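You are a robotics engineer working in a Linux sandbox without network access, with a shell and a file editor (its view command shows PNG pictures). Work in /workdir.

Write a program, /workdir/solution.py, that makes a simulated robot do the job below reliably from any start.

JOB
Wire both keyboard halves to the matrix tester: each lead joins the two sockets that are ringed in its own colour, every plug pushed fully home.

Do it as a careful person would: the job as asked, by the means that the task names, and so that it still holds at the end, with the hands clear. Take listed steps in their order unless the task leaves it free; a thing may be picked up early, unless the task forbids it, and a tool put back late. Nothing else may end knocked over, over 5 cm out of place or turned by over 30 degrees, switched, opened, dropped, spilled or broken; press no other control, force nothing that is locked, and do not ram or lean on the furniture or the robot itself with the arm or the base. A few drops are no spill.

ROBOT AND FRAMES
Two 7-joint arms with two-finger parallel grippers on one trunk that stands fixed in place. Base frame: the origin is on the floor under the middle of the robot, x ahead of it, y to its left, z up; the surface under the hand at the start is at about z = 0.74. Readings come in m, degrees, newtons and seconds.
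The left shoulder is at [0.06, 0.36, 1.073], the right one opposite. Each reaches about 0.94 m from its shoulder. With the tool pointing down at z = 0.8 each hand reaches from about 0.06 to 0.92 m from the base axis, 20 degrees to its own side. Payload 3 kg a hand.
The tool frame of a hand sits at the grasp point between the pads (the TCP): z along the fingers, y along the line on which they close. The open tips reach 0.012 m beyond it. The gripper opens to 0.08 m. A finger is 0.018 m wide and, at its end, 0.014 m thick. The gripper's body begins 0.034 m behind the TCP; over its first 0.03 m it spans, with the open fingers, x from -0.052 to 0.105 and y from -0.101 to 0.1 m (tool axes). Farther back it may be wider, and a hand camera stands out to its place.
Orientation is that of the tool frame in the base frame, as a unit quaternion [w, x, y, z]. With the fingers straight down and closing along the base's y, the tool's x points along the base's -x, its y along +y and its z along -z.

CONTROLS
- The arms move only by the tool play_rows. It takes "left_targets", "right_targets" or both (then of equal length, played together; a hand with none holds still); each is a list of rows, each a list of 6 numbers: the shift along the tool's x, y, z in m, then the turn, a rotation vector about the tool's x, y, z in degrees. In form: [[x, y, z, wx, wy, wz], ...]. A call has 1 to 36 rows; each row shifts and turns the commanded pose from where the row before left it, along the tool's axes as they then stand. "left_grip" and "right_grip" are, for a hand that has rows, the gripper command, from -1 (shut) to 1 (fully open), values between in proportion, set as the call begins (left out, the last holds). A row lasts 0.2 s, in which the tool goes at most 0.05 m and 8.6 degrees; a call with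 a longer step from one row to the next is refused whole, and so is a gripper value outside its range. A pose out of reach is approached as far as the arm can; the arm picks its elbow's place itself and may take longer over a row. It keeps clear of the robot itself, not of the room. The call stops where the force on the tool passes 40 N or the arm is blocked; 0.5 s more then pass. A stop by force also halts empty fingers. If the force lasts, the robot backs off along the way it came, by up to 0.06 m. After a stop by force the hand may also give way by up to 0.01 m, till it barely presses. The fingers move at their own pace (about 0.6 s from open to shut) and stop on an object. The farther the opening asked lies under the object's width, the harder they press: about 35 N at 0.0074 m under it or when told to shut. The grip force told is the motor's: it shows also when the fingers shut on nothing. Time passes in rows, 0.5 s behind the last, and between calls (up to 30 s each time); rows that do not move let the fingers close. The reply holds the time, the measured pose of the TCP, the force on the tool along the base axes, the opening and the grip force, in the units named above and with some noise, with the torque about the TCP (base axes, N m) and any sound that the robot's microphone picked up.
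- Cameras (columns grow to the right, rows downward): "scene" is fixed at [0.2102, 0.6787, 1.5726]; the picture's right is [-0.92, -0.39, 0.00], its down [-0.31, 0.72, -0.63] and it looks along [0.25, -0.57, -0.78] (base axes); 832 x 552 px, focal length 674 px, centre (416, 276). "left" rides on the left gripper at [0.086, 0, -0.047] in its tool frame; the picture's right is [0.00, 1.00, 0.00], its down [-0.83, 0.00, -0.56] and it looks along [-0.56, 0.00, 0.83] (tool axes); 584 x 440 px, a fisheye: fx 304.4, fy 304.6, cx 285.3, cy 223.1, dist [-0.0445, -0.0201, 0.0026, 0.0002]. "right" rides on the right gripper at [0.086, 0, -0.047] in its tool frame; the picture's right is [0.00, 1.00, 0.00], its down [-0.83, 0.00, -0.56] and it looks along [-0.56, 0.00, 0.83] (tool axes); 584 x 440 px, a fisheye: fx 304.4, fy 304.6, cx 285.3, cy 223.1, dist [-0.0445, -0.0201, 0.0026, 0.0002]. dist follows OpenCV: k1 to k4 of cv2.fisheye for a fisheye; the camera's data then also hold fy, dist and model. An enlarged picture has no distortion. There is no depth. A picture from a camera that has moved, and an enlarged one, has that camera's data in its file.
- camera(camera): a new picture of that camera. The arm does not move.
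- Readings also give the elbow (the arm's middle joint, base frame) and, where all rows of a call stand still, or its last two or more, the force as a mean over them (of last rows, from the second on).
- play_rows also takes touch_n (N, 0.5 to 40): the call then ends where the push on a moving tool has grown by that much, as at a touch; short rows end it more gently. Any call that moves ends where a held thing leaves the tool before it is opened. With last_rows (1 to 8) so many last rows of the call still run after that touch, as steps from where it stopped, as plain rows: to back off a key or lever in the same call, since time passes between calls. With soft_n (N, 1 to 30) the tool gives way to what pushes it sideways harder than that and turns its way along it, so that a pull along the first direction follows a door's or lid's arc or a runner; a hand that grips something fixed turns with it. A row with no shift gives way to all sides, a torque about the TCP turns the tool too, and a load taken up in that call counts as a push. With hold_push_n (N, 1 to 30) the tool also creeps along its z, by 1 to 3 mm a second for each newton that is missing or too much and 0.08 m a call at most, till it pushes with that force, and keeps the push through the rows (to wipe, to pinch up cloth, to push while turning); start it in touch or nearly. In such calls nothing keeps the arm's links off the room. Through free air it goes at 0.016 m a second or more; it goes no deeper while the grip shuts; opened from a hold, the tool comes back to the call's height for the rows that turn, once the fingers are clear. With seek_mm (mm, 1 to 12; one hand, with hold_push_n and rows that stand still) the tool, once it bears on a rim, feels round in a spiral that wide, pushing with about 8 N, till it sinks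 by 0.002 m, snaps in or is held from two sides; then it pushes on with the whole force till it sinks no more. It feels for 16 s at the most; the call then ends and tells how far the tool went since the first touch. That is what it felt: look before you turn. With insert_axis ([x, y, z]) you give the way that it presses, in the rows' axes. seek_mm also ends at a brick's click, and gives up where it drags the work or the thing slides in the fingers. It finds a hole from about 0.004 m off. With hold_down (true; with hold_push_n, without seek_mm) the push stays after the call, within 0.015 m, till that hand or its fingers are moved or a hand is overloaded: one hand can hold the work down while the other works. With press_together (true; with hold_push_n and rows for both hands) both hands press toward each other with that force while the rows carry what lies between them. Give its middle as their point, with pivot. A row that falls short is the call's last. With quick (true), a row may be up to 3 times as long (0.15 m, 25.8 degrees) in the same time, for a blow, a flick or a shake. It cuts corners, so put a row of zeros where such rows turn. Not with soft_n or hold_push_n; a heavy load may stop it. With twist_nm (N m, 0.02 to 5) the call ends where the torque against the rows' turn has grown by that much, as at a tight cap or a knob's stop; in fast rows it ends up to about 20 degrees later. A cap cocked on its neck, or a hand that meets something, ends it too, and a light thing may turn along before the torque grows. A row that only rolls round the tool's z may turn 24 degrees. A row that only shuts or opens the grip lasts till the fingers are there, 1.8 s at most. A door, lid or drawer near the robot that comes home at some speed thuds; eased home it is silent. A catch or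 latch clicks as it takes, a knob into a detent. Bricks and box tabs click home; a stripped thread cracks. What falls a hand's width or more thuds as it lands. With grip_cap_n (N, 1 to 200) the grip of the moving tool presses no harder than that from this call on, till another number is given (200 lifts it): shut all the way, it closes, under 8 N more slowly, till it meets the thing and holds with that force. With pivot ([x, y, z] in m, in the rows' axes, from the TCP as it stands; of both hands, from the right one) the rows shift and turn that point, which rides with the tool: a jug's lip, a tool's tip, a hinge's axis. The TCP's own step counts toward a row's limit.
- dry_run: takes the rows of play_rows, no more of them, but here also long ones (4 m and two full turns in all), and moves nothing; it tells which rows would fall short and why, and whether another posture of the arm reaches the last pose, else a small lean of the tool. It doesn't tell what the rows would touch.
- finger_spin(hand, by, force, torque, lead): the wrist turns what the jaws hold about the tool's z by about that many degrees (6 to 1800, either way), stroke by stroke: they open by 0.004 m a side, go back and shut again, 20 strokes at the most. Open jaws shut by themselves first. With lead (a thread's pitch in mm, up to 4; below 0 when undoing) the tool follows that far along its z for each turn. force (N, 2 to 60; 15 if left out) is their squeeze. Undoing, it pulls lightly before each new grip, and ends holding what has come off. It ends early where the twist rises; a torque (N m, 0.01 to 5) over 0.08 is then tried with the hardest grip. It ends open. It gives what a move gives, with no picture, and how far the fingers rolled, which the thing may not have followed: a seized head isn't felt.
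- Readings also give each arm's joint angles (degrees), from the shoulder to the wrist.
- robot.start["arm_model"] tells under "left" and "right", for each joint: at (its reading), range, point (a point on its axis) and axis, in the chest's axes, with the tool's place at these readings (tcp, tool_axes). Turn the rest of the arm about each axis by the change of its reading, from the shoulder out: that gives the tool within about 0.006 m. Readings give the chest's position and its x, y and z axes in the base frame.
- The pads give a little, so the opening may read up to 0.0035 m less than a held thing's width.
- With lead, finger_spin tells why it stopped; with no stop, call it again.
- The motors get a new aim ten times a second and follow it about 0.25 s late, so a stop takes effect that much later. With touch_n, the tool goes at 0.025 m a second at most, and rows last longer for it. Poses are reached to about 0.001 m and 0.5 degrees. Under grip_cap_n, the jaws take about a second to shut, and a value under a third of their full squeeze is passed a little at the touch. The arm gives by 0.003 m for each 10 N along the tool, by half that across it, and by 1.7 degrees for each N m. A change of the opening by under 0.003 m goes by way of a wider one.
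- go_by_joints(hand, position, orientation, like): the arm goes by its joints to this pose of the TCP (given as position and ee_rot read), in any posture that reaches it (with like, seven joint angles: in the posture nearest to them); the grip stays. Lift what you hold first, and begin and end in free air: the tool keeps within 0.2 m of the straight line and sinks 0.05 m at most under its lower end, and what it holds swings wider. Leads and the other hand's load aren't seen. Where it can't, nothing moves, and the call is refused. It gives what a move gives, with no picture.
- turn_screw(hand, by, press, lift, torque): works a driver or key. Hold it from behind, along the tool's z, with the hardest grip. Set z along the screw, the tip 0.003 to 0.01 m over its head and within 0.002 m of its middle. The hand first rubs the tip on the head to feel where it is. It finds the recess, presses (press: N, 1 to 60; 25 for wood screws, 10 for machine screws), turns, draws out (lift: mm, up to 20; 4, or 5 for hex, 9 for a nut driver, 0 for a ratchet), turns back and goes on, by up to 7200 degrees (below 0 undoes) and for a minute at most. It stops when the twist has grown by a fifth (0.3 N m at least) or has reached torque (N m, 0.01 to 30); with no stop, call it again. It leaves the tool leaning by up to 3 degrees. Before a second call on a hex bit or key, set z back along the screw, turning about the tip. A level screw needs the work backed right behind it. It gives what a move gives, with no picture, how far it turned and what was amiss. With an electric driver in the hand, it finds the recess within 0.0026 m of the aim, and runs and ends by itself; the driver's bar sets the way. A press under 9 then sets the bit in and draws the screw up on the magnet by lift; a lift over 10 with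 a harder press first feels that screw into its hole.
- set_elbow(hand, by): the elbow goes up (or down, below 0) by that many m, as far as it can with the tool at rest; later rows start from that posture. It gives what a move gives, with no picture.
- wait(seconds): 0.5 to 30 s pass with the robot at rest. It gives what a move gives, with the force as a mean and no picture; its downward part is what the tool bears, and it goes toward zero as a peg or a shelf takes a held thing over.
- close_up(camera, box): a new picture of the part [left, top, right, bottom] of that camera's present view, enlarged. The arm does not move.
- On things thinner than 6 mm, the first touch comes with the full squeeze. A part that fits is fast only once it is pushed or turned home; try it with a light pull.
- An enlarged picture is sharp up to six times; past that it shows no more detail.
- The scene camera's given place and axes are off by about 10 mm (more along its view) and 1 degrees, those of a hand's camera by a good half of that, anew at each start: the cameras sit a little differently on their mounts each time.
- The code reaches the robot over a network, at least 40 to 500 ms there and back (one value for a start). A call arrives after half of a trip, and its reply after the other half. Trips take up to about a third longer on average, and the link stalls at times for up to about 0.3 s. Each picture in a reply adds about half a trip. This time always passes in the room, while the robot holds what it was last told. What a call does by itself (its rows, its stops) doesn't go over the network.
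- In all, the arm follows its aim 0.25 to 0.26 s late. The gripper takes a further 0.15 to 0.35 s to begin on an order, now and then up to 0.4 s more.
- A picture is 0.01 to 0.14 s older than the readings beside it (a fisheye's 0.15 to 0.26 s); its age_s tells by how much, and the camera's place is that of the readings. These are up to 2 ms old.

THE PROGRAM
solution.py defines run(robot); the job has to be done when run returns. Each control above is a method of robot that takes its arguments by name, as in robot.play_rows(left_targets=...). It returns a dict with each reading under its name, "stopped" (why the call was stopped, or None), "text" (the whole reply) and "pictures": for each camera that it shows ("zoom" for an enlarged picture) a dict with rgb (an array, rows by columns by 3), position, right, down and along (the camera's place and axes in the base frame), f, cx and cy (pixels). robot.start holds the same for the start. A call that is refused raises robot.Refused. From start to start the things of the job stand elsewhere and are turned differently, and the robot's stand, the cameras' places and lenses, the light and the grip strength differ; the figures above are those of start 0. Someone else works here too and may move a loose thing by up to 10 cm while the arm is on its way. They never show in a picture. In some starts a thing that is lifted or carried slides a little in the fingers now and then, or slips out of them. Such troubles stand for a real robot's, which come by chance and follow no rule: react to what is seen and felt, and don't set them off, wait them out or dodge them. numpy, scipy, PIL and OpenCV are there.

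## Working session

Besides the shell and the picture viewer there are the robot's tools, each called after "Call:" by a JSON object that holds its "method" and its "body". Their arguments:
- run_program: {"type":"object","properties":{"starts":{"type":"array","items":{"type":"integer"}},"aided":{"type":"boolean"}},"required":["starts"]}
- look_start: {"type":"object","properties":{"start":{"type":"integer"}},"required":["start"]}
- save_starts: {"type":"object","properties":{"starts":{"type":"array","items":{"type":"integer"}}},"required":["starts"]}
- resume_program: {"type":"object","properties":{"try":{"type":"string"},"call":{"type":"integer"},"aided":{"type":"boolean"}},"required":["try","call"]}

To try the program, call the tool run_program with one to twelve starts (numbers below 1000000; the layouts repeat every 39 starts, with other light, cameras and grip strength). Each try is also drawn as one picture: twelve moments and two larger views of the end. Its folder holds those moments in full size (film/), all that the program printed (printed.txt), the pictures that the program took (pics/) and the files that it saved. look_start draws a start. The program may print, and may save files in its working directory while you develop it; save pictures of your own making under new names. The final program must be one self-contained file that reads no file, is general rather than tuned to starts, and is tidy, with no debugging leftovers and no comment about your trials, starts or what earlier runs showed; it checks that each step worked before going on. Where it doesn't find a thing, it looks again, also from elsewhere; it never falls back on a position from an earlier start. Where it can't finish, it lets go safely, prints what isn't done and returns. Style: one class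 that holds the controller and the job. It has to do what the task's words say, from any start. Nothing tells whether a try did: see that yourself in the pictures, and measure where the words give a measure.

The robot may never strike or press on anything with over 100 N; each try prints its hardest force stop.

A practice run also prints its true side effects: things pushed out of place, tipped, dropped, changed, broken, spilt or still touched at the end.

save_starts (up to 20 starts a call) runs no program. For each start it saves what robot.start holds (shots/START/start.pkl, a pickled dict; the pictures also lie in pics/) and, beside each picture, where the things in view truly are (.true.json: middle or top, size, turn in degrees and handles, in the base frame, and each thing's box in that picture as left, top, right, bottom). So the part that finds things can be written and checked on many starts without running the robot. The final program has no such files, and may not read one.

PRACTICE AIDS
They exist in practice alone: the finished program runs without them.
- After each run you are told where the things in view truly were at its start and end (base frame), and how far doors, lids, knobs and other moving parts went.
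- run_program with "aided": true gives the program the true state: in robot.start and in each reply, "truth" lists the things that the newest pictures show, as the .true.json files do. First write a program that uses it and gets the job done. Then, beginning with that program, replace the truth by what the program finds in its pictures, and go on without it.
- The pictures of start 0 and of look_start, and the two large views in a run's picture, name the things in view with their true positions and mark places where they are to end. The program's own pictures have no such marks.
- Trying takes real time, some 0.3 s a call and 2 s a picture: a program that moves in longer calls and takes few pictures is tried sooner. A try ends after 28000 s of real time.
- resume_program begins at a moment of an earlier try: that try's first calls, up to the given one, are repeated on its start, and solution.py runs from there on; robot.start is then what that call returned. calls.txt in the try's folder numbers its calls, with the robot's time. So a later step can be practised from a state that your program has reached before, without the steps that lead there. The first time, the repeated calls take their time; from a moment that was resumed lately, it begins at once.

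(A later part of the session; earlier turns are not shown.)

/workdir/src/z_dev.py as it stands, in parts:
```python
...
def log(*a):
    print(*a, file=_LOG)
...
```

Call:
{"method": "run_program", "body": {"starts": [39,40,41,42,43,44,47,49,51,54,55,58]}}

```text
start 39: the program ran to its end; ended at 1218 s after 685 calls; force stops 1, the hardest at 46 N; side effects: none; picture: runs/014_start39/film.png
truly, at the start (base frame, m): red lead middle [0.518, 0.162, 0.743]; red plug middle [0.514, -0.013, 0.746], turned -2.0 degrees; red plug middle [0.523, 0.337, 0.746], turned -2.0 degrees; orange lead middle [0.41, 0.226, 0.743]; orange plug middle [0.43, 0.052, 0.746], turned 6.0 degrees; orange plug middle [0.39, 0.4, 0.746], turned 6.0 degrees; yellow lead middle [0.633, 0.187, 0.743]; yellow plug middle [0.65, 0.013, 0.746], turned 5.0 degrees; yellow plug middle [0.617, 0.361, 0.746], turned 5.0 degrees; green lead middle [0.579, 0.19, 0.743]; green plug middle [0.594, 0.016, 0.746], turned 2.0 degrees; green plug middle [0.563, 0.364, 0.746], turned 5.0 degrees; blue lead middle [0.57, -0.359, 0.743]; blue plug middle [0.606, -0.188, 0.746], turned -12.0 degrees; blue plug middle [0.533, -0.531, 0.746], turned -12.0 degrees; purple lead middle [0.421, -0.221, 0.743]
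truly, at the end (base frame, m): red lead middle [0.576, 0.161, 0.758]; red plug middle [0.662, 0.08, 0.778], turned -90.0 degrees; red plug middle [0.662, 0.23, 0.778], turned -94.0 degrees; orange lead middle [0.588, 0.153, 0.765]; orange plug middle [0.662, 0.266, 0.778], turned 102.0 degrees; orange plug middle [0.662, 0.044, 0.778], turned 80.0 degrees; yellow lead middle [0.576, 0.088, 0.756]; yellow plug middle [0.662, 0.158, 0.778], turned 164.0 degrees; yellow plug middle [0.662, 0.008, 0.778], turned -84.0 degrees; green lead middle [0.587, 0.077, 0.763]; green plug middle [0.662, 0.194, 0.778], turned 90.0 degrees; green plug middle [0.662, -0.028, 0.778], turned 89.0 degrees; blue lead middle [0.591, -0.187, 0.757]; blue plug middle [0.662, -0.072, 0.778], turned -90.0 degrees; blue plug middle [0.662, -0.294, 0.778], turned -91.0 degrees; purple lead middle [0.575, -0.179, 0.759]
Setback: the plug has left the fingers
All eight leads are wired.

start 40: the program ran to its end; ended at 1096 s after 649 calls; force stops 0; side effects: none; picture: runs/014_start40/film.png
truly, at the start (base frame, m): red lead middle [0.627, 0.162, 0.743]; red plug middle [0.636, -0.012, 0.746], turned 3.0 degrees; red plug middle [0.618, 0.337, 0.746], turned 3.0 degrees; orange lead middle [0.506, 0.242, 0.743]; orange plug middle [0.524, 0.068, 0.746], turned 5.0 degrees; orange plug middle [0.482, 0.416, 0.746], turned 9.0 degrees; yellow lead middle [0.704, 0.171, 0.743]; yellow plug middle [0.721, -0.004, 0.746], turned 5.0 degrees; yellow plug middle [0.686, 0.345, 0.746], turned 5.0 degrees; green lead middle [0.546, 0.139, 0.743]; green plug middle [0.538, -0.036, 0.746], turned -3.0 degrees; green plug middle [0.553, 0.314, 0.746], turned -3.0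 degrees; blue lead middle [0.728, -0.389, 0.743]; blue plug middle [0.709, -0.215, 0.746], turned 6.0 degrees; blue plug middle [0.747, -0.563, 0.746], turned 6.0 degrees; purple lead middle [0.504, -0.214, 0.743]
truly, at the end (base frame, m): red lead middle [0.676, 0.161, 0.757]; red plug middle [0.762, 0.23, 0.778], turned -128.0 degrees; red plug middle [0.762, 0.08, 0.778], turned 90.0 degrees; orange lead middle [0.688, 0.154, 0.765]; orange plug middle [0.762, 0.044, 0.778], turned -108.0 degrees; orange plug middle [0.762, 0.266, 0.778], turned 54.0 degrees; yellow lead middle [0.676, 0.088, 0.757]; yellow plug middle [0.762, 0.158, 0.778], turned -116.0 degrees; yellow plug middle [0.762, 0.008, 0.778], turned 76.0 degrees; green lead middle [0.687, 0.081, 0.766]; green plug middle [0.762, -0.028, 0.778], turned 77.0 degrees; green plug middle [0.762, 0.194, 0.778], turned -93.0 degrees; blue lead middle [0.691, -0.186, 0.757]; blue plug middle [0.762, -0.072, 0.778], turned -90.0 degrees; blue plug middle [0.762, -0.294, 0.778], turned 54.0 degrees; purple lead middle [0.675, -0.179, 0.759]
Setback: not all of the rings were seen well
All eight leads are wired.

start 41: the program ran to its end; ended at 990 s after 608 calls; force stops 0; side effects: none; picture: runs/014_start41/film.png
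truly, at the start (base frame, m): red lead middle [0.561, 0.163, 0.743]; red plug middle [0.613, -0.004, 0.746], turned 18.0 degrees; red plug middle [0.509, 0.33, 0.746], turned 17.0 degrees; orange lead middle [0.425, 0.252, 0.743]; orange plug middle [0.436, 0.077, 0.746], turned 3.0 degrees; orange plug middle [0.414, 0.427, 0.746], turned 3.0 degrees; yellow lead middle [0.594, 0.271, 0.743]; yellow plug middle [0.551, 0.101, 0.746], turned -101.0 degrees; yellow plug middle [0.636, 0.44, 0.746], turned -14.0 degrees; green lead middle [0.447, 0.321, 0.743]; green plug middle [0.471, 0.148, 0.746], turned 8.0 degrees; green plug middle [0.423, 0.495, 0.746], turned 8.0 degrees; blue lead middle [0.584, -0.165, 0.743]; blue plug middle [0.533, 0.002, 0.746], turned 17.0 degrees; blue plug middle [0.635, -0.333, 0.746], turned 16.0 degrees; purple lead middle [0.458, -0.104, 0.743]
truly, at the end (base frame, m): red lead middle [0.575, 0.259, 0.759]; red plug middle [0.662, 0.33, 0.778], turned 152.0 degrees; red plug middle [0.662, 0.18, 0.778], turned 66.0 degrees; orange lead middle [0.588, 0.252, 0.765]; orange plug middle [0.662, 0.144, 0.778], turned 113.0 degrees; orange plug middle [0.662, 0.366, 0.778], turned -44.0 degrees; yellow lead middle [0.576, 0.188, 0.757]; yellow plug middle [0.662, 0.108, 0.778], turned -122.0 degrees; yellow plug middle [0.662, 0.258, 0.778], turned -89.0 degrees; green lead middle [0.588, 0.18, 0.764]; green plug middle [0.662, 0.072, 0.778], turned 97.0 degrees; green plug middle [0.662, 0.294, 0.778], turned -118.0 degrees; blue lead middle [0.591, -0.084, 0.757]; blue plug middle [0.662, 0.028, 0.778], turned -32.0 degrees; blue plug middle [0.662, -0.194, 0.778], turned -91.0 degrees; purple lead middle [0.576, -0.077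, 0.758]
All eight leads are wired.

start 42: the program ran to its end; ended at 979 s after 604 calls; force stops 0; side effects: none; picture: runs/014_start42/film.png
truly, at the start (base frame, m): red lead middle [0.509, 0.299, 0.743]; red plug middle [0.51, 0.124, 0.746], turned -1.0 degrees; red plug middle [0.509, 0.474, 0.746], turned 0.0 degrees; orange lead middle [0.331, 0.349, 0.743]; orange plug middle [0.32, 0.175, 0.746], turned -4.0 degrees; orange plug middle [0.341, 0.524, 0.746], turned -4.0 degrees; yellow lead middle [0.439, 0.275, 0.743]; yellow plug middle [0.443, 0.1, 0.746], turned 1.0 degrees; yellow plug middle [0.436, 0.45, 0.746], turned 1.0 degrees; green lead middle [0.295, 0.206, 0.743]; green plug middle [0.287, 0.031, 0.746], turned -3.0 degrees; green plug middle [0.303, 0.381, 0.746], turned -3.0 degrees; blue lead middle [0.522, -0.157, 0.743]; blue plug middle [0.503, 0.017, 0.746], turned 6.0 degrees; blue plug middle [0.541, -0.331, 0.746], turned 6.0 degrees; purple lead middle [0.349, -0.255, 0.744]
truly, at the end (base frame, m): red lead middle [0.477, 0.26, 0.756]; red plug middle [0.562, 0.18, 0.778], turned -93.0 degrees; red plug middle [0.562, 0.33, 0.778], turned -139.0 degrees; orange lead middle [0.489, 0.254, 0.763]; orange plug middle [0.562, 0.144, 0.778], turned 97.0 degrees; orange plug middle [0.562, 0.366, 0.778], turned -133.0 degrees; yellow lead middle [0.475, 0.189, 0.76]; yellow plug middle [0.562, 0.108, 0.778], turned 168.0 degrees; yellow plug middle [0.562, 0.258, 0.778], turned -80.0 degrees; green lead middle [0.487, 0.182, 0.766]; green plug middle [0.562, 0.294, 0.778], turned 46.0 degrees; green plug middle [0.562, 0.072, 0.778], turned -86.0 degrees; blue lead middle [0.491, -0.085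, 0.757]; blue plug middle [0.562, -0.194, 0.778], turned 75.0 degrees; blue plug middle [0.562, 0.028, 0.778], turned 103.0 degrees; purple lead middle [0.475, -0.078, 0.759]
All eight leads are wired.

start 43: the program ran to its end; ended at 995 s after 609 calls; force stops 0; side effects: none; picture: runs/014_start43/film.png
truly, at the start (base frame, m): red lead middle [0.47, 0.212, 0.743]; red plug middle [0.475, 0.037, 0.746], turned 5.0 degrees; red plug middle [0.465, 0.387, 0.746], turned 1.0 degrees; orange lead middle [0.35, 0.233, 0.743]; orange plug middle [0.344, 0.058, 0.746], turned -2.0 degrees; orange plug middle [0.356, 0.408, 0.746], turned -2.0 degrees; yellow lead middle [0.507, 0.201, 0.743]; yellow plug middle [0.512, 0.026, 0.746], turned 1.0 degrees; yellow plug middle [0.502, 0.376, 0.746], turned 1.0 degrees; green lead middle [0.403, 0.209, 0.743]; green plug middle [0.391, 0.035, 0.746], turned -1.0 degrees; green plug middle [0.415, 0.384, 0.746], turned -4.0 degrees; blue lead middle [0.513, -0.181, 0.743]; blue plug middle [0.555, -0.011, 0.746], turned -14.0 degrees; blue plug middle [0.469, -0.351, 0.746], turned -14.0 degrees; purple lead middle [0.358, -0.19, 0.743]
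truly, at the end (base frame, m): red lead middle [0.526, 0.161, 0.757]; red plug middle [0.612, 0.08, 0.778], turned -90.0 degrees; red plug middle [0.612, 0.23, 0.778], turned -34.0 degrees; orange lead middle [0.538, 0.154, 0.765]; orange plug middle [0.612, 0.266, 0.778], turned -89.0 degrees; orange plug middle [0.612, 0.044, 0.778], turned -172.0 degrees; yellow lead middle [0.526, 0.088, 0.758]; yellow plug middle [0.612, 0.008, 0.778], turned 98.0 degrees; yellow plug middle [0.612, 0.158, 0.778], turned 172.0 degrees; green lead middle [0.537, 0.082, 0.766]; green plug middle [0.612, 0.194, 0.778], turned 91.0 degrees; green plug middle [0.612, -0.028, 0.778], turned -174.0 degrees; blue lead middle [0.541, -0.184, 0.756]; blue plug middle [0.612, -0.294, 0.778], turned -42.0 degrees; blue plug middle [0.612, -0.072, 0.778], turned 172.0 degrees; purple lead middle [0.525, -0.175, 0.759]
All eight leads are wired.

start 44: the program ran to its end; ended at 961 s after 598 calls; force stops 0; side effects: none; picture: runs/014_start44/film.png
truly, at the start (base frame, m): red lead middle [0.522, 0.278, 0.743]; red plug middle [0.465, 0.114, 0.746], turned -11.0 degrees; red plug middle [0.581, 0.441, 0.746], turned -10.0 degrees; orange lead middle [0.346, 0.221, 0.743]; orange plug middle [0.33, 0.046, 0.746], turned -6.0 degrees; orange plug middle [0.362, 0.395, 0.746], turned -6.0 degrees; yellow lead middle [0.538, 0.244, 0.744]; yellow plug middle [0.558, 0.072, 0.746], turned 2.0 degrees; yellow plug middle [0.507, 0.416, 0.746], turned 2.0 degrees; green lead middle [0.415, 0.243, 0.743]; green plug middle [0.404, 0.069, 0.746], turned -4.0 degrees; green plug middle [0.426, 0.418, 0.746], turned -4.0 degrees; blue lead middle [0.524, -0.194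, 0.744]; blue plug middle [0.482, -0.024, 0.746], turned 7.0 degrees; blue plug middle [0.562, -0.364, 0.746], turned 3.0 degrees; purple lead middle [0.488, -0.302, 0.743]
truly, at the end (base frame, m): red lead middle [0.526, 0.261, 0.757]; red plug middle [0.612, 0.33, 0.778], turned -80.0 degrees; red plug middle [0.612, 0.18, 0.778], turned 90.0 degrees; orange lead middle [0.537, 0.254, 0.766]; orange plug middle [0.612, 0.366, 0.778], turned -96.0 degrees; orange plug middle [0.612, 0.144, 0.778], turned 10.0 degrees; yellow lead middle [0.526, 0.186, 0.757]; yellow plug middle [0.612, 0.258, 0.778], turned 90.0 degrees; yellow plug middle [0.612, 0.108, 0.778], turned -85.0 degrees; green lead middle [0.537, 0.183, 0.767]; green plug middle [0.612, 0.294, 0.778], turned -72.0 degrees; green plug middle [0.612, 0.072, 0.778], turned -91.0 degrees; blue lead middle [0.541, -0.085, 0.758]; blue plug middle [0.612, -0.194, 0.778], turned 100.0 degrees; blue plug middle [0.612, 0.028, 0.778], turned 107.0 degrees; purple lead middle [0.526, -0.078, 0.758]
All eight leads are wired.

start 47: the program ran to its end; ended at 993 s after 632 calls; force stops 0; side effects: none; picture: runs/014_start47/film.png
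truly, at the start (base frame, m): red lead middle [0.627, 0.154, 0.743]; red plug middle [0.615, -0.021, 0.746], turned -4.0 degrees; red plug middle [0.639, 0.328, 0.746], turned -4.0 degrees; orange lead middle [0.503, 0.198, 0.743]; orange plug middle [0.519, 0.024, 0.746], turned 3.0 degrees; orange plug middle [0.487, 0.372, 0.746], turned 5.0 degrees; yellow lead middle [0.69, 0.219, 0.743]; yellow plug middle [0.644, 0.05, 0.746], turned -16.0 degrees; yellow plug middle [0.735, 0.388, 0.746], turned -16.0 degrees; green lead middle [0.573, 0.175, 0.743]; green plug middle [0.557, 0.001, 0.746], turned -5.0 degrees; green plug middle [0.588, 0.35, 0.746], turned -5.0 degrees; blue lead middle [0.735, -0.246, 0.743]; blue plug middle [0.728, -0.071, 0.746], turned 2.0 degrees; blue plug middle [0.741, -0.421, 0.746], turned 2.0 degrees; purple lead middle [0.508, -0.246, 0.743]
truly, at the end (base frame, m): red lead middle [0.676, 0.161, 0.757]; red plug middle [0.762, 0.23, 0.778], turned 102.0 degrees; red plug middle [0.762, 0.08, 0.778], turned 90.0 degrees; orange lead middle [0.688, 0.153, 0.765]; orange plug middle [0.762, 0.266, 0.778], turned 100.0 degrees; orange plug middle [0.762, 0.044, 0.778], turned 46.0 degrees; yellow lead middle [0.726, 0.113, 0.756]; yellow plug middle [0.762, 0.158, 0.778], turned 174.0 degrees; yellow plug middle [0.762, 0.008, 0.778], turned -35.0 degrees; green lead middle [0.688, 0.081, 0.763]; green plug middle [0.762, -0.028, 0.778], turned 100.0 degrees; green plug middle [0.762, 0.194, 0.778], turned -91.0 degrees; blue lead middle [0.692, -0.184, 0.756]; blue plug middle [0.762, -0.072, 0.778], turned 77.0 degrees; blue plug middle [0.762, -0.294, 0.778], turned -176.0 degrees; purple lead middle [0.675, -0.176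, 0.759]
All eight leads are wired.

start 49: the program ran to its end; ended at 1007 s after 663 calls; force stops 0; side effects: none; picture: runs/014_start49/film.png
truly, at the start (base frame, m): red lead middle [0.384, 0.167, 0.744]; red plug middle [0.406, -0.004, 0.746], turned 24.0 degrees; red plug middle [0.4, 0.34, 0.746], turned -9.0 degrees; orange lead middle [0.383, 0.231, 0.742]; orange plug middle [0.448, 0.069, 0.746], turned 16.0 degrees; orange plug middle [0.32, 0.394, 0.746], turned 22.0 degrees; yellow lead middle [0.504, 0.219, 0.743]; yellow plug middle [0.524, 0.045, 0.746], turned 6.0 degrees; yellow plug middle [0.484, 0.393, 0.746], turned 6.0 degrees; green lead middle [0.347, 0.146, 0.743]; green plug middle [0.356, -0.029, 0.746], turned 3.0 degrees; green plug middle [0.338, 0.321, 0.746], turned 5.0 degrees; blue lead middle [0.438, -0.35, 0.743]; blue plug middle [0.415, -0.176, 0.746], turned 7.0 degrees; blue plug middle [0.461, -0.523, 0.746], turned 7.0 degrees; purple lead middle [0.298, -0.329, 0.743]
truly, at the end (base frame, m): red lead middle [0.475, 0.157, 0.76]; red plug middle [0.562, 0.08, 0.778], turned 91.0 degrees; red plug middle [0.562, 0.23, 0.778], turned 61.0 degrees; orange lead middle [0.491, 0.151, 0.759]; orange plug middle [0.562, 0.044, 0.778], turned 96.0 degrees; orange plug middle [0.562, 0.266, 0.778], turned -90.0 degrees; yellow lead middle [0.476, 0.087, 0.756]; yellow plug middle [0.562, 0.158, 0.778], turned 125.0 degrees; yellow plug middle [0.562, 0.008, 0.778], turned 47.0 degrees; green lead middle [0.488, 0.082, 0.764]; green plug middle [0.562, 0.194, 0.778], turned -101.0 degrees; green plug middle [0.562, -0.028, 0.778], turned 76.0 degrees; blue lead middle [0.489, -0.185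, 0.762]; blue plug middle [0.562, -0.294, 0.778], turned -46.0 degrees; blue plug middle [0.562, -0.072, 0.778], turned 102.0 degrees; purple lead middle [0.475, -0.178, 0.759]
All eight leads are wired.

start 51: the program ran to its end; ended at 1004 s after 630 calls; force stops 0; side effects: none; picture: runs/014_start51/film.png
truly, at the start (base frame, m): red lead middle [0.603, 0.187, 0.743]; red plug middle [0.597, 0.012, 0.746], turned -2.0 degrees; red plug middle [0.609, 0.361, 0.746], turned -2.0 degrees; orange lead middle [0.428, 0.251, 0.743]; orange plug middle [0.407, 0.077, 0.746], turned -11.0 degrees; orange plug middle [0.433, 0.426, 0.746], turned 1.0 degrees; yellow lead middle [0.541, 0.161, 0.743]; yellow plug middle [0.521, -0.013, 0.746], turned -7.0 degrees; yellow plug middle [0.56, 0.335, 0.746], turned -7.0 degrees; green lead middle [0.462, 0.159, 0.743]; green plug middle [0.423, -0.012, 0.746], turned -13.0 degrees; green plug middle [0.502, 0.329, 0.746], turned -13.0 degrees; blue lead middle [0.567, -0.374, 0.743]; blue plug middle [0.512, -0.208, 0.746], turned 18.0 degrees; blue plug middle [0.622, -0.54, 0.746], turned 18.0 degrees; purple lead middle [0.448, -0.376, 0.743]
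truly, at the end (base frame, m): red lead middle [0.576, 0.16, 0.756]; red plug middle [0.662, 0.08, 0.778], turned -90.0 degrees; red plug middle [0.662, 0.23, 0.778], turned 86.0 degrees; orange lead middle [0.588, 0.154, 0.765]; orange plug middle [0.662, 0.266, 0.778], turned -150.0 degrees; orange plug middle [0.662, 0.044, 0.778], turned 81.0 degrees; yellow lead middle [0.575, 0.086, 0.757]; yellow plug middle [0.662, 0.158, 0.778], turned 113.0 degrees; yellow plug middle [0.662, 0.008, 0.778], turned -8.0 degrees; green lead middle [0.587, 0.082, 0.766]; green plug middle [0.662, 0.194, 0.778], turned 73.0 degrees; green plug middle [0.662, -0.028, 0.778], turned -160.0 degrees; blue lead middle [0.59, -0.186, 0.758]; blue plug middle [0.662, -0.072, 0.778], turned -90.0 degrees; blue plug middle [0.662, -0.294, 0.778], turned -95.0 degrees; purple lead middle [0.575, -0.179, 0.759]
All eight leads are wired.

start 54: the program ran to its end; ended at 994 s after 599 calls; force stops 0; side effects: none; picture: runs/014_start54/film.png
truly, at the start (base frame, m): red lead middle [0.484, 0.174, 0.743]; red plug middle [0.477, -0.001, 0.746], turned -3.0 degrees; red plug middle [0.492, 0.349, 0.746], turned -3.0 degrees; orange lead middle [0.233, 0.172, 0.743]; orange plug middle [0.235, -0.003, 0.746], turned 0.0 degrees; orange plug middle [0.23, 0.347, 0.746], turned 0.0 degrees; yellow lead middle [0.427, 0.205, 0.743]; yellow plug middle [0.44, 0.03, 0.746], turned 4.0 degrees; yellow plug middle [0.415, 0.379, 0.746], turned 4.0 degrees; green lead middle [0.287, 0.25, 0.743]; green plug middle [0.321, 0.079, 0.746], turned 12.0 degrees; green plug middle [0.252, 0.422, 0.746], turned 11.0 degrees; blue lead middle [0.483, -0.313, 0.743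]; blue plug middle [0.478, -0.138, 0.746], turned 1.0 degrees; blue plug middle [0.487, -0.488, 0.746], turned 1.0 degrees; purple lead middle [0.257, -0.267, 0.743]
truly, at the end (base frame, m): red lead middle [0.425, 0.21, 0.757]; red plug middle [0.512, 0.28, 0.778], turned 96.0 degrees; red plug middle [0.512, 0.13, 0.778], turned 90.0 degrees; orange lead middle [0.437, 0.204, 0.765]; orange plug middle [0.512, 0.316, 0.778], turned 105.0 degrees; orange plug middle [0.512, 0.094, 0.778], turned 62.0 degrees; yellow lead middle [0.425, 0.138, 0.76]; yellow plug middle [0.512, 0.058, 0.778], turned -125.0 degrees; yellow plug middle [0.512, 0.208, 0.778], turned -62.0 degrees; green lead middle [0.437, 0.132, 0.766]; green plug middle [0.512, 0.244, 0.778], turned 90.0 degrees; green plug middle [0.512, 0.022, 0.778], turned 126.0 degrees; blue lead middle [0.441, -0.136, 0.758]; blue plug middle [0.512, -0.022, 0.778], turned -77.0 degrees; blue plug middle [0.512, -0.244, 0.778], turned 108.0 degrees; purple lead middle [0.424, -0.131, 0.762]
All eight leads are wired.

start 55: the program ran to its end; ended at 1161 s after 646 calls; force stops 0; side effects: none; picture: runs/014_start55/film.png
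truly, at the start (base frame, m): red lead middle [0.667, 0.053, 0.744]; red plug middle [0.732, -0.11, 0.747], turned -64.0 degrees; red plug middle [0.62, 0.22, 0.746], turned 15.0 degrees; orange lead middle [0.563, 0.144, 0.744]; orange plug middle [0.61, -0.024, 0.746], turned 14.0 degrees; orange plug middle [0.505, 0.309, 0.746], turned 16.0 degrees; yellow lead middle [0.672, 0.181, 0.743]; yellow plug middle [0.657, 0.007, 0.746], turned -92.0 degrees; yellow plug middle [0.685, 0.355, 0.746], turned -5.0 degrees; green lead middle [0.55, 0.144, 0.743]; green plug middle [0.507, -0.02, 0.746], turned -4.0 degrees; green plug middle [0.587, 0.308, 0.746], turned 1.0 degrees; blue lead middle [0.708, -0.195, 0.742]; blue plug middle [0.715, -0.02, 0.746], turned 2.0 degrees; blue plug middle [0.717, -0.369, 0.746], turned 5.0 degrees; purple lead middle [0.505, -0.322, 0.743]
truly, at the end (base frame, m): red lead middle [0.678, 0.15, 0.759]; red plug middle [0.762, 0.23, 0.778], turned 62.0 degrees; red plug middle [0.762, 0.08, 0.778], turned 92.0 degrees; orange lead middle [0.686, 0.158, 0.764]; orange plug middle [0.762, 0.266, 0.778], turned 89.0 degrees; orange plug middle [0.762, 0.044, 0.778], turned 128.0 degrees; yellow lead middle [0.675, 0.087, 0.757]; yellow plug middle [0.762, 0.158, 0.778], turned -90.0 degrees; yellow plug middle [0.762, 0.008, 0.778], turned -91.0 degrees; green lead middle [0.688, 0.079, 0.766]; green plug middle [0.762, 0.194, 0.778], turned 90.0 degrees; green plug middle [0.762, -0.028, 0.778], turned -60.0 degrees; blue lead middle [0.728, -0.195, 0.756]; blue plug middle [0.762, -0.072, 0.778], turned 111.0 degrees; blue plug middle [0.762, -0.294, 0.778], turned -178.0 degrees; purple lead middle [0.675, -0.177, 0.759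]
Setback: not all of the rings were seen well
All eight leads are wired.

start 58: the program ran to its end; ended at 992 s after 618 calls; force stops 1, the hardest at 40 N; side effects: none; picture: runs/014_start58/film.png
truly, at the start (base frame, m): red lead middle [0.579, 0.263, 0.743]; red plug middle [0.572, 0.093, 0.746], turned -14.0 degrees; red plug middle [0.58, 0.434, 0.746], turned -13.0 degrees; orange lead middle [0.456, 0.198, 0.743]; orange plug middle [0.451, 0.023, 0.746], turned -2.0 degrees; orange plug middle [0.462, 0.373, 0.746], turned -2.0 degrees; yellow lead middle [0.677, 0.27, 0.743]; yellow plug middle [0.691, 0.096, 0.746], turned 4.0 degrees; yellow plug middle [0.663, 0.445, 0.746], turned 4.0 degrees; green lead middle [0.574, 0.271, 0.744]; green plug middle [0.53, 0.102, 0.746], turned -14.0 degrees; green plug middle [0.617, 0.44, 0.746], turned -15.0 degrees; blue lead middle [0.641, -0.334, 0.743]; blue plug middle [0.683, -0.164, 0.746], turned -14.0 degrees; blue plug middle [0.598, -0.504, 0.746], turned -14.0 degrees; purple lead middle [0.493, -0.123, 0.743]
truly, at the end (base frame, m): red lead middle [0.625, 0.208, 0.759]; red plug middle [0.712, 0.28, 0.778], turned -109.0 degrees; red plug middle [0.712, 0.13, 0.778], turned 87.0 degrees; orange lead middle [0.637, 0.202, 0.766]; orange plug middle [0.712, 0.316, 0.778], turned 97.0 degrees; orange plug middle [0.712, 0.094, 0.778], turned -85.0 degrees; yellow lead middle [0.626, 0.137, 0.756]; yellow plug middle [0.712, 0.208, 0.778], turned -95.0 degrees; yellow plug middle [0.712, 0.058, 0.778], turned -70.0 degrees; green lead middle [0.639, 0.13, 0.762]; green plug middle [0.712, 0.022, 0.778], turned -163.0 degrees; green plug middle [0.712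, 0.244, 0.778], turned -90.0 degrees; blue lead middle [0.641, -0.134, 0.756]; blue plug middle [0.712, -0.244, 0.778], turned -19.0 degrees; blue plug middle [0.712, -0.022, 0.778], turned 103.0 degrees; purple lead middle [0.625, -0.128, 0.759]
All eight leads are wired.
```

```bash
cd /workdir; python3 summ.py 014; grep -h "go_by" runs/014_start42/log.txt | cut -c1-200 | head -8
```

```text
014_start39 (0.67,-0.05) t=1218 n=685 ey-0.399#364 tk 96 tries ok1 held>=0.76 gap -0.8..3.4/32 thud#194 [#195 carry the plug has left the fingers] unplug#632
014_start40 (0.77,-0.05) t=1096 n=649 ey-0.382#84 tk 91 tries ok held>=0.83 gap -0.6..0.8/16 [#56 calibrate_hand not all of the rings were seen well]
014_start41 (0.67,0.05) t=990 n=608 ey-0.380#527 tk 69 tries ok held>=0.81 gap -0.4..0.6/16
014_start42 (0.57,0.05) t=979 n=604 ey-0.368#125 tk 66 tries ok held>=0.78 gap -0.4..0.6/16
014_start43 (0.62,-0.05) t=994 n=609 ey-0.404#471 tk 73 tries ok held>=0.70 gap -0.8..0.4/16
014_start44 (0.62,0.05) t=961 n=598 ey-0.373#470 tk 59 tries 1111111121111111 held>=0.83 gap -0.2..1.2/16
014_start47 (0.77,-0.05) t=993 n=632 ey-0.380#501 tk 84 tries ok held>=0.79 gap -0.4..0.6/16
014_start49 (0.57,-0.05) t=1006 n=663 ey-0.394#426 tk 90 tries 1111121111111111 held>=0.56 gap -1.0..0.2/16
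014_start51 (0.67,-0.05) t=1004 n=630 ey-0.385#434 tk 81 tries ok held>=0.72 gap -0.4..1.0/16
014_start54 (0.52,-0.00) t=994 n=599 ey-0.403#400 tk 68 tries ok held>=0.81 gap -0.2..0.6/16
014_start55 (0.77,-0.05) t=1161 n=646 ey-0.378#205 tk 86 tries ok held>=0.73 gap -0.2..1.4/16 [#24 calibrate_hand not all of the rings were seen well]
014_start58 (0.72,0.00) t=992 n=618 ey-0.378#423 tk 76 tries ok held>=0.77 gap -0.6..0.6/16 F40:pick#144
  #1 go_by_joints {} [  0.   0.  17. 115.   0.  64.  18.] [ 13.   0.   4. 115.   0.  64.  18.] [0.1 0.1 0. ] 1.2 None None
  #3 go_by_joints {} [-10. -20.  20. 138.   0.  62.  10.] [ -5. -20.  14. 137.   5.  62.   5.] [0.  0.  0.6] 4.0 None None
  #19 go_by_joints {} [ -4.   8.  21. 142. -12.  30. -11.] [ -5.   8.  23. 142.  -7.  30. -14.] [-0.2  0.3 -0.1] 25.4 None None
  #26 go_by_joints {} [  6. -13.   1. 145.   6.  58.   4.] [  6. -13.   2. 145.   2.  58.   7.] [-0.5  0.   0.5] 41.0 None None
  #39 go_by_joints {} [  4.   9.  20. 143. -66.  11.  88.] [  6.  10.  18. 142. -68.  14.  88.] [-0.5  0.5  0.2] 58.8 None None
  #46 go_by_joints {} [  5.  11.  20. 133.   7.  43.  57.] [  2.  12.  23. 133.  12.  44.  53.] [0.4 0.3 0.2] 68.5 None None
  #62 go_by_joints {} [ 19.   5.  25. 126. -11.  47. -45.] [ 12.   6.  32. 126.  -8.  46. -48.] [-0.1  0.5 -0.4] 102.5 None None
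  #68 go_by_joints {} [ 19.  -9.  25. 133.   9.  56.  95.] [ 19. -10.  26. 133.   5.  56.  98.] [-0.1 -0.   0. ] 115.0 None None
```

```bash
cd /workdir; cat > show.sh <<'E'
show () { sed -n "/#$2 /,/#$3 /p" runs/$1/log.txt | grep -v "truth \[\]\|go_by" | sed -E 's/ j3=.* ey=[-0-9.]+//; s/\((left|right) hand\): the force on the tool//; s/ t=([0-9]+)\/[0-9]+/ t\1/; s/ cpu [0-9.]+//; s/ err \[[^]]*\]//' | cut -c1-${4:-150}; }
E
. ./show.sh; show 014_start39 182 215; echo ....; show 014_start39 625 660; echo; show 014_start58 139 148 200
```

```text
  #183 t337 l 9 rows (0.4548 0.2082 0.8397 105.8 0.0 0.2) F [-0.1, 0.1, -0.2] w 0.0192  grip=-0.53  
  #184 camera {'camera': 'left'}
    fit {colour=green middle=(0.4541 0.2114 0.7459) yaw=106 match=1}
  #186 t347 l 16 rows (0.4557 0.2085 0.7641 106.3 0.0 0.0) F [0.0, 1.2, 0.4] w 0.0192  ch_n=6  
  #187 t348 l 5 rows (0.4539 0.2087 0.7569 105.7 0.0 0.0) F [-0.4, 0.8, -0.4] w 0.0192  ch_n=3  
  #188 t350 l 5 rows (0.4546 0.2088 0.7526 106.3 0.0 0.0) F [-0.6, 0.2, -0.4] w 0.0192  ch_n=3  
  #189 t352 l 1 rows (0.4546 0.2088 0.7526 106.3 -0.0 0.0) F [0.1, -0.6, -0.5] w 0.0109  grip=-1  
> carry {hand=left u=0.243 colour=green} None
  #190 t353 l 2 rows (0.4552 0.2091 0.7640 106.3 -0.1 0.1) F [-0.7, 0.1, 0.3] w 0.0109   
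  #191 t354 l 4 rows (0.4667 0.1929 0.8390 106.3 -0.1 0.1) F [-0.9, -0.3, 0.3] w 0.0109   
  #193 t358 l 7 rows (0.5449 0.1935 0.8408 53.3 0.2 -0.1) F [-0.6, 0.1, -0.3] w 0.0109   
  #195 t363 l 7 rows (0.5470 0.1469 1.0090 -36.5 0.7 0.2) F [-0.4, -0.1, 0.6] w 0.0   
!! carry the plug has left the fingers
> let_go
  #196 t364 l 1 rows (0.5470 0.1471 1.0087 -36.4 0.5 -0.3) F [-0.3, 0.0, 0.3] w 0.0191  grip=-0.53  
  #197 t365 l 1 rows (0.5470 0.1471 1.0087 -36.4 0.5 -0.3) F [-0.1, 0.7, 0.1] w 0.0191   
> survey left 0.2 0.17
  #199 t371 l 3 rows (0.5921 0.1726 0.9128 0.2 -9.9 0.2) F [-0.1, 0.4, 0.0] w 0.0799  grip=1  
  #201 t374 l 4 rows (0.5644 0.1503 0.9853 0.3 -19.9 -0.2) F [0.3, 0.2, 0.7] w 0.0799  grip=1  
  #202 camera {'camera': 'left'}
    choices gr(227,130)>243:4.6
> pick {hand=left pose=(0.5391 0.1759 0.7530 24.0 0.0 0.0) plug={colour=green middle=(0.5418 0.1771 0.7459) yaw=24 match=0.9646} socket={hand=left u=0
  #204 t378 l 7 rows (0.5384 0.1760 0.8404 24.2 0.0 0.1) F [0.6, 0.1, -0.2] w 0.0184  grip=-0.53  
  #205 camera {'camera': 'left'}
    fit {colour=green middle=(0.5428 0.1771 0.7459) yaw=24 match=1}
  #207 t385 l 16 rows (0.5399 0.1764 0.7637 24.1 0.0 0.1) F [-0.6, 0.2, -0.5] w 0.0184  ch_n=6  
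  #208 t386 l 4 rows (0.5407 0.1757 0.7574 24.1 0.0 0.1) F [0.4, 0.3, 0.5] w 0.0184  ch_n=3  
  #209 t388 l 5 rows (0.5401 0.1768 0.7525 23.8 -0.0 -0.2) F [-0.3, 0.2, -0.2] w 0.0184  ch_n=3  
  #210 t390 l 1 rows (0.5401 0.1768 0.7526 23.8 -0.0 -0.2) F [0.8, 0.2, -0.3] w 0.0107  grip=-1  
> carry {hand=left u=0.243 colour=green} None
  #211 t391 l 2 rows (0.5406 0.1767 0.7638 23.8 -0.0 -0.2) F [-0.4, -0.7, -0.2] w 0.0107   
  #212 t392 l 4 rows (0.5507 0.1607 0.8390 23.8 -0.0 -0.2) F [0.7, -0.1, -0.3] w 0.0107   
  #213 t394 l 4 rows (0.6203 0.1948 0.8397 0.3 -0.2 0.1) F [0.7, 0.2, 0.4] w 0.0107   
  #214 t395 l 3 rows (0.6220 0.1940 0.7846 0.3 -0.2 0.1) F [0.3, -0.3, -0.7] w 0.0107   
> insert {hand=left u=0.243 colour=green}
  #215 close_up {'camera': 'left', 'box': [198, 245, 373, 420]}
....
  #626 t1124 l 5 rows (0.6265 0.2112 0.8645 0.2 -0.0 -0.1) F [0.3, 0.9, 0.5] w 0.0797  grip=1  
  #627 close_up {'camera': 'left', 'box': [160, 180, 410, 330]}
< seat_gap -0.0004
< seat_gap -0.0002
< seat_gap -0.0006
< seat_gap 0.0002
< inspect True
> inspect left 0.075
  #629 t1128 l 3 rows (0.6271 0.1182 0.8623 0.2 0.0 0.0) F [0.1, 1.2, -0.3] w 0.0797  grip=1  
  #631 t1131 l 5 rows (0.6274 0.0261 0.8626 0.2 -0.0 -0.1) F [-0.4, 0.5, -0.8] w 0.0797  grip=1  
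  #632 close_up {'camera': 'left', 'box': [160, 180, 410, 330]}
< seat_gap -0.0002
< seat_gap 0.0004
< seat_gap 8.674e-19
< seat_gap 0.0034
> unplug {hand=left u=0.021 colour=green} 0.0034
  #634 t1135 l 2 rows (0.6517 -0.0271 0.8411 0.2 0.1 0.1) F [0.6, 0.0, -0.1] w 0.0188  grip=-0.53  
  #636 t1139 l 9 rows (0.6528 -0.0277 0.7969 0.2 0.1 0.1) F [-1.1, -0.4, 0.4] w 0.0188  ch_n=6  
  #637 t1141 l 5 rows (0.6522 -0.0281 0.7874 0.2 0.1 0.1) F [0.0, -0.1, 0.0] w 0.0188  ch_n=3  
  #638 t1142 l 4 rows (0.6534 -0.0272 0.7848 0.2 -0.5 -0.1) F [0.2, 0.7, -0.5] w 0.0188  ch_n=3  
  #639 t1144 l 1 rows (0.6533 -0.0277 0.7850 0.1 -0.5 -0.2) F [-0.2, -2.0, 0.4] w 0.0108  grip=-1  
  #640 t1146 l 7 rows (0.6205 -0.0275 0.7848 0.1 -0.3 -0.2) F [-0.2, -0.6, 1.0] w 0.0108   pop
> insert {hand=left u=0.021 colour=green}
  #641 close_up {'camera': 'left', 'box': [198, 245, 373, 420]}
< fit_held {nose=(0.6359 -0.0271 0.7781) axis=(0.9999 -0.0023 0.0134) match=0.9618}
< home_pose [(0.6568 -0.0282 0.7852 0.2 -1.0 0.0), 0.01539]
  #642 t1149 l 3 rows (0.6384 -0.0291 0.7854 0.1 -0.9 0.1) F [0.1, -0.1, 0.3] w 0.0108  ch_n=7  
  #643 t1150 l 1 rows (0.6393 -0.0287 0.7851 0.1 -0.9 0.1) F [0.6, 0.3, -1.1] w 0.0108  ch_n=7  
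  #644 t1153 l 10 rows (0.6456 -0.0281 0.7851 0.3 -0.9 0.0) F [-1.7, -2.4, -0.6] w 0.0108  ch_n=9  
< enter True
  #645 t1155 l 8 rows (0.6567 -0.0283 0.7851 0.3 -1.3 0.2) F [-20.1, 3.4, 4.6] w 0.0108   snap
  #646 t1156 l 2 rows (0.6567 -0.0283 0.7850 0.2 -1.1 0.0) F [-7.2, -0.9, 2.1] w 0.0108   
< press_home True
  #647 t1158 l 1 rows (0.6567 -0.0282 0.7851 0.2 -1.1 0.1) F [-0.4, -0.3, 0.5] w 0.0188  grip=-0.53  
  #648 t1160 l 2 rows (0.6583 -0.0269 0.8396 0.2 -1.1 0.0) F [-0.3, -0.6, -0.4] w 0.0188   
< inspect False
> inspect right -0.261
> park
  #650 t1162 l 4 rows (0.5939 0.0741 0.8979 0.5 -0.7 -0.1) F [0.9, 0.0, -0.7] w 0.0188   
  #652 t1166 l 4 rows (0.5281 0.1762 0.9584 0.0 -0.3 -0.3) F [-0.2, -0.7, 0.3] w 0.0188   
  #654 t1169 l 4 rows (0.4641 0.2790 1.0197 -0.1 -0.1 -0.3) F [-0.9, -0.2, -0.1] w 0.0188   
  #656 t1172 l 4 rows (0.3981 0.3806 1.0795 -0.2 -0.1 -0.2) F [0.0, 0.2, -0.5] w 0.0188   
  #657 t1174 r 3 rows (0.4722 -0.3580 1.0087 -0.1 -0.1 0.1) F [-0.7, -0.6, -0.4] w 0.0795  grip=1  
  #658 t1176 r 3 rows (0.5489 -0.3338 0.9360 0.3 -0.0 -0.2) F [0.6, -0.5, 0.1] w 0.0795  grip=1  
  #659 t1178 r 5 rows (0.6264 -0.3112 0.8635 0.3 0.2 -0.1) F [-0.7, 0.3, 0.1] w 0.0795  grip=1  
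  #660 close_up {'camera': 'right', 'box': [160, 180, 410, 330]}

  #139 t236 l 9 rows (0.6625 0.4412 0.8380 95.5 -0.0 -0.2) F [-0.2, 0.5, 0.1] w 0.019  grip=-0.53  
  #140 camera {'camera': 'left'}
    fit {colour=yellow middle=(0.6630 0.4436 0.7453) yaw=95.5 match=1}
  #141 t241 l 16 rows (0.6638 0.4406 0.7654 95.4 0.1 -0.1) F [0.6, -0.4, 1.6] w 0.019  ch_n=6  
  #142 t243 l 6 rows (0.6634 0.4399 0.7550 95.4 0.1 -0.1) F [1.0, 0.7, 0.2] w 0.019  ch_n=3  
  #143 t244 l 3 rows (0.6637 0.4392 0.7523 95.4 0.1 -0.1) F [0.0, 0.0, 1.5] w 0.0188  ch_n=3  
  #144 t245 l 1 rows (0.6635 0.4392 0.7524 95.4 -0.0 0.0) F [-0.5, -0.1, 0.6] w 0.0109  grip=-1 STOP row 1  passed its limit at 40 N (the readings are from  
  #145 t247 l 4 rows (0.6632 0.4391 0.7545 95.4 -0.0 0.0) F [-1.0, -0.3, 0.1] w 0.0109  grip=-1  
> carry {hand=left u=0.057 colour=yellow} {cost=0 point=(0.5027 0.3474 0.7453) tail=(0.5143 0.3015 0.7453) yaw=-59.8}
  #146 t248 l 2 rows (0.6626 0.4386 0.7660 95.4 -0.0 0.0) F [-0.3, -0.1, -0.5] w 0.0109   
  #147 t249 l 3 rows (0.6639 0.4375 0.8390 95.4 -0.0 0.0) F [0.6, -0.1, -0.7] w 0.0109   
  #148 t251 l 7 rows (0.6222 0.4385 0.9880 95.4 0.2 -0.0) F [0.0, -0.8, -0.3] w 0.0109   
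```

```bash
cd /workdir; sed -n "/#191 /,/#199 /p" runs/014_start39/log.txt | cut -c1-260; python3 - <<'E'
import re,glob,numpy as np
for run in sorted(glob.glob('runs/014_start*')):
    t=0;out=[];D=[]
    for l in open(run+'/log.txt'):
        m=re.match(r'  #(\d+) t=(\d+)',l)
        if m: t=int(m[2])
        m=re.match(r'  #(\d+) go_by_joints \{\} \[(.*?)\] \[(.*?)\] \[(.*?)\] (\S+) (.*)',l)
        if m:
            dt=float(m[5])-t; t=float(m[5]); e=np.abs(np.array(m[4].split(),float)).max(); D.append(dt)
            if e>3 or m[6].strip()!='None None': out.append(l.strip()[:170])
    print(run,np.percentile(D,[10,50,90]).round(1),*out,sep='\n   ' if out else ' ')
E
```

```text
  #191 t=354/647 l 4 rows (0.4667 0.1929 0.8390 106.3 -0.1 0.1) err [ 11.6 -15.4  74. ] F [-0.9, -0.3, 0.3] w 0.0109 j3=-70,-66,99,78 ey=0.057   
  #192 go_by_joints {} [ -5.  10.  34. 142.  81.  66.  78.] [-71. -64.  99. 142.  80.  64.  78.] [-0.5  0.1  0.5] 355.6 None None
  #193 t=358/653 l 7 rows (0.5449 0.1935 0.8408 53.3 0.2 -0.1) err [76.2 -0.1  0.8] F [-0.6, 0.1, -0.3] w 0.0109 j3=-85,-62,104,27 ey=0.069   
  #194 go_by_joints {} [ -7.  15.  26. 129.  74.  62.  27.] [-54. -35.  71. 139.  39.  60.   9.] [-58.1   2.7 166.3] 360.2 stopped (left hand): the force on the tool passed its limit at 46 N (the readings are from after the stop); the commanded pose is now the
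  #195 t=363/661 l 7 rows (0.5470 0.1469 1.0090 -36.5 0.7 0.2) err [  2.9 -46.9 169. ] F [-0.4, -0.1, 0.6] w 0.0 j3=-72,-17,93,-28 ey=0.239   
!! carry the plug has left the fingers
> let_go
  #196 t=364/663 l 1 rows (0.5470 0.1471 1.0087 -36.4 0.5 -0.3) err [-72.6 -46.9 168.7] F [-0.3, 0.0, 0.3] w 0.0191 j3=-72,-17,93,-28 ey=0.245  grip=-0.53  
  #197 t=365/663 l 1 rows (0.5470 0.1471 1.0087 -36.4 0.5 -0.3) err [-72.6 -46.9 168.7] F [-0.1, 0.7, 0.1] w 0.0191 j3=-72,-17,93,-28 ey=0.245   
> survey left 0.2 0.17
  #198 go_by_joints {} [ -0.   1.  21. 126.  21.  54. -28.] [ 32.  27. -15. 120.  12.  35.   8.] [ 0.3  0.2 -0.2] 369.2 None None
  #199 t=371/667 l 3 rows (0.5921 0.1726 0.9128 0.2 -9.9 0.2) err [-27.5 -21.4  72.8] F [-0.1, 0.4, 0.0] w 0.0799 j3=33,20,-15,12 ey=0.278  grip=1  
runs/014_start39
   [1.  1.5 2.5]
   #194 go_by_joints {} [ -7.  15.  26. 129.  74.  62.  27.] [-54. -35.  71. 139.  39.  60.   9.] [-58.1   2.7 166.3] 360.2 stopped (left hand): the force on the tool passed
runs/014_start40 [0.9 1.4 2.8]
runs/014_start41 [0.9 1.3 2.1]
runs/014_start42 [0.8 1.5 3.5]
runs/014_start43 [0.9 1.4 3. ]
runs/014_start44 [0.8 1.3 2.3]
runs/014_start47 [0.8 1.4 2.2]
runs/014_start49 [0.8 1.1 2.3]
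runs/014_start51 [0.9 1.2 2. ]
runs/014_start54 [0.9 1.5 3.1]
runs/014_start55 [0.9 1.5 2.5]
runs/014_start58 [0.7 1.2 2. ]
```

```bash
cd /workdir; . ./show.sh; grep -n "enter False\|match=0.5" runs/014_start4[49]/log.txt | cut -c1-160; python3 - <<'E'
import re
for run in ('014_start44','014_start49'):
    L=open(f'runs/{run}/log.txt').read().split('\n')
    for i,l in enumerate(L):
        if 'enter False' in l:
            for k in L[i-10:i+14]:
                if 'go_by' not in k: print(re.sub(r' j3=.* ey=\S+| t=\S+|\((left|right) hand\): the force on the tool| cpu \S+','',k)[:150])
            print()
E
```

```text
runs/014_start44/log.txt:460:< enter False cpu 0.0
runs/014_start49/log.txt:124:< fit_held {nose=(0.5369 -0.1794 0.7777) axis=(0.9981 0.0005 -0.0612) match=0.5588} cpu 0.4
runs/014_start49/log.txt:334:< enter False cpu 0.0
  #359 r 3 rows (0.5702 -0.1947 0.7845 -0.5 -0.2 0.2) err [ -0.2  -0.2 -55.4] F [-0.3, -0.2, -0.2] w 0.0105   
> insert {hand=right u=-0.243 colour=blue}
  #360 close_up {'camera': 'right', 'box': [198, 245, 373, 420]}
< fit_held {nose=(0.5858 -0.1955 0.7788) axis=(0.9986 -0.0128 0.0505) match=0.9444}
< home_pose [(0.6071 -0.1939 0.7842 -0.3 -3.0 0.0), 0.01559]
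  #361 r 3 rows (0.5894 -0.1931 0.7833 -0.1 -2.6 -0.1) err [19.   1.4 -0.5] F [0.4, 0.5, 0.1] w 0.0105  ch_n=7  
  #362 r 1 rows (0.5887 -0.1946 0.7843 -0.1 -3.2 -0.2) err [-0.6 -0.9  0.8] F [-0.8, -0.4, -0.1] w 0.0105  ch_n=7  
  #363 r 1 rows (0.5889 -0.1941 0.7843 -0.3 -3.2 0.1) err [-0.1  0.3 -0.1] F [0.5, 0.8, -0.3] w 0.0105  ch_n=7  
  #364 r 10 rows (0.5933 -0.1934 0.7837 -0.3 -2.7 0.1) err [ 3.9  0.3 -0.6] F [-0.8, 0.1, -0.1] w 0.0105  ch_n=9 STOP row 8  changed by as much as was
  #365 r 7 rows (0.5935 -0.1937 0.7840 -0.3 -2.9 0.1) err [ 0.2 -0.3  0.3] F [-2.1, -0.8, 0.3] w 0.0105  ch_n=9 STOP row 4  changed by as much as was 
< enter False
  #366 r 4 rows (0.5717 -0.1931 0.7841 -0.3 -2.9 0.1) err [-21.8   0.6   0.1] F [0.3, 0.6, -0.6] w 0.0105   
  #367 close_up {'camera': 'right', 'box': [198, 245, 373, 420]}
< fit_held {nose=(0.5865 -0.1935 0.7764) axis=(0.9997 -0.0073 -0.0230) match=0.9722}
< home_pose [(0.6074 -0.1943 0.7854 -0.3 -2.0 0.0), 0.0152]
  #368 r 3 rows (0.5893 -0.1944 0.7847 -0.5 -2.1 -0.4) err [18.2 -0.8  0.7] F [-0.6, -1.3, -0.3] w 0.0105  ch_n=7  
  #369 r 1 rows (0.5890 -0.1942 0.7857 0.1 -2.1 0.2) err [0.2 0.5 0.4] F [0.2, 0.3, -1.0] w 0.0105  ch_n=7  
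  #370 r 10 rows (0.5977 -0.1940 0.7858 -0.2 -2.2 0.2) err [ 8.8  0.5 -0.1] F [-3.9, 2.0, 1.5] w 0.0105  ch_n=9  
< enter True
  #371 r 7 rows (0.6068 -0.1940 0.7856 -0.2 -2.6 -0.0) err [8.4 0.6 0. ] F [-21.8, -2.0, 7.1] w 0.0105   snap
  #372 r 2 rows (0.6068 -0.1941 0.7854 -0.2 -2.2 0.2) err [-6.3  0.5 -0.2] F [-3.8, 1.1, 0.3] w 0.0105   
< press_home True
  #373 r 1 rows (0.6068 -0.1940 0.7854 -0.3 -2.1 0.2) err [-0.3  0.6 -0.2] F [0.3, 0.4, 0.2] w 0.0183  grip=-0.53  
  #374 r 2 rows (0.6067 -0.1937 0.8402 -0.3 -2.1 0.2) err [-0.4  0.9 54.6] F [-0.1, 0.2, -0.1] w 0.0183   

  #261 l 5 rows (0.4991 0.2105 0.8413 38.1 -0.2 -1.4) err [ 25.5 -47.6   1.1] F [-0.1, 0.5, -0.6] w 0.0107   
  #262 l 5 rows (0.5224 0.1580 0.8407 0.2 -0.2 -0.1) err [ 24.7 -50.1   0.5] F [0.5, 0.0, -0.6] w 0.0107   
  #263 l 3 rows (0.5208 0.1584 0.7858 0.1 -0.2 0.0) err [ -0.9   0.3 -54.4] F [-0.1, 0.0, -0.3] w 0.0107   
> insert {hand=left u=0.207 colour=yellow}
  #264 close_up {'camera': 'left', 'box': [198, 245, 373, 420]}
< fit_held {nose=(0.5384 0.1587 0.7787) axis=(1.0000 0.0038 -0.0070) match=0.863}
< home_pose [(0.5561 0.1577 0.7850 -0.2 0.0 0.0), 0.01766]
  #265 l 3 rows (0.5394 0.1576 0.7851 -0.5 0.5 -0.1) err [17.7 -0.5  1.1] F [0.6, -0.8, -0.5] w 0.0107  ch_n=7  
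  #266 l 9 rows (0.5426 0.1576 0.7840 -0.3 0.0 0.0) err [3.6 0.1 0.8] F [-1.1, 0.3, 1.3] w 0.0107  ch_n=9 STOP row 7  changed by as much as was asked;
  #267 l 6 rows (0.5433 0.1577 0.7848 -0.1 -0.2 0.1) err [0.7 0.1 0.8] F [-1.1, 0.0, 0.4] w 0.0107  ch_n=9 STOP row 4  changed by as much as was asked
< enter False
  #268 l 4 rows (0.5202 0.1579 0.7840 -0.2 -0.3 0.1) err [-23.1   0.2  -0.8] F [-1.1, -1.0, -0.3] w 0.0107   
  #269 close_up {'camera': 'left', 'box': [198, 245, 373, 420]}
< fit_held {nose=(0.5377 0.1581 0.7767) axis=(1.0000 -0.0011 -0.0089) match=0.9444}
< home_pose [(0.5562 0.1577 0.7852 -0.2 0.0 0.0), 0.01757]
  #270 l 3 rows (0.5380 0.1578 0.7849 -0.1 0.1 0.0) err [17.9  0.   0.1] F [1.1, -0.1, -0.1] w 0.0107  ch_n=7  
  #271 l 10 rows (0.5458 0.1581 0.7856 -0.2 0.0 0.0) err [ 7.8  0.4 -0.4] F [-2.7, -1.3, 1.4] w 0.0107  ch_n=9  
< enter True
  #272 l 8 rows (0.5562 0.1576 0.7855 -0.1 -0.2 0.2) err [ 9.  -0.  -0.8] F [-20.8, 2.1, 8.9] w 0.0107   snap
  #273 l 2 rows (0.5561 0.1577 0.7854 -0.1 0.1 -0.1) err [-6.4  0.1 -0.9] F [-4.2, -1.0, 2.7] w 0.0107   
< press_home True
  #274 l 1 rows (0.5561 0.1577 0.7854 -0.1 0.0 0.0) err [-0.7  0.1 -0.9] F [-0.2, -0.4, -0.3] w 0.0187  grip=-0.53  
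  #275 l 2 rows (0.5564 0.1584 0.8385 -0.1 0.1 -0.1) err [-0.4  0.8 52.2] F [-0.1, 0.0, -0.9] w 0.0187   
> survey left 0.2 0.17
```

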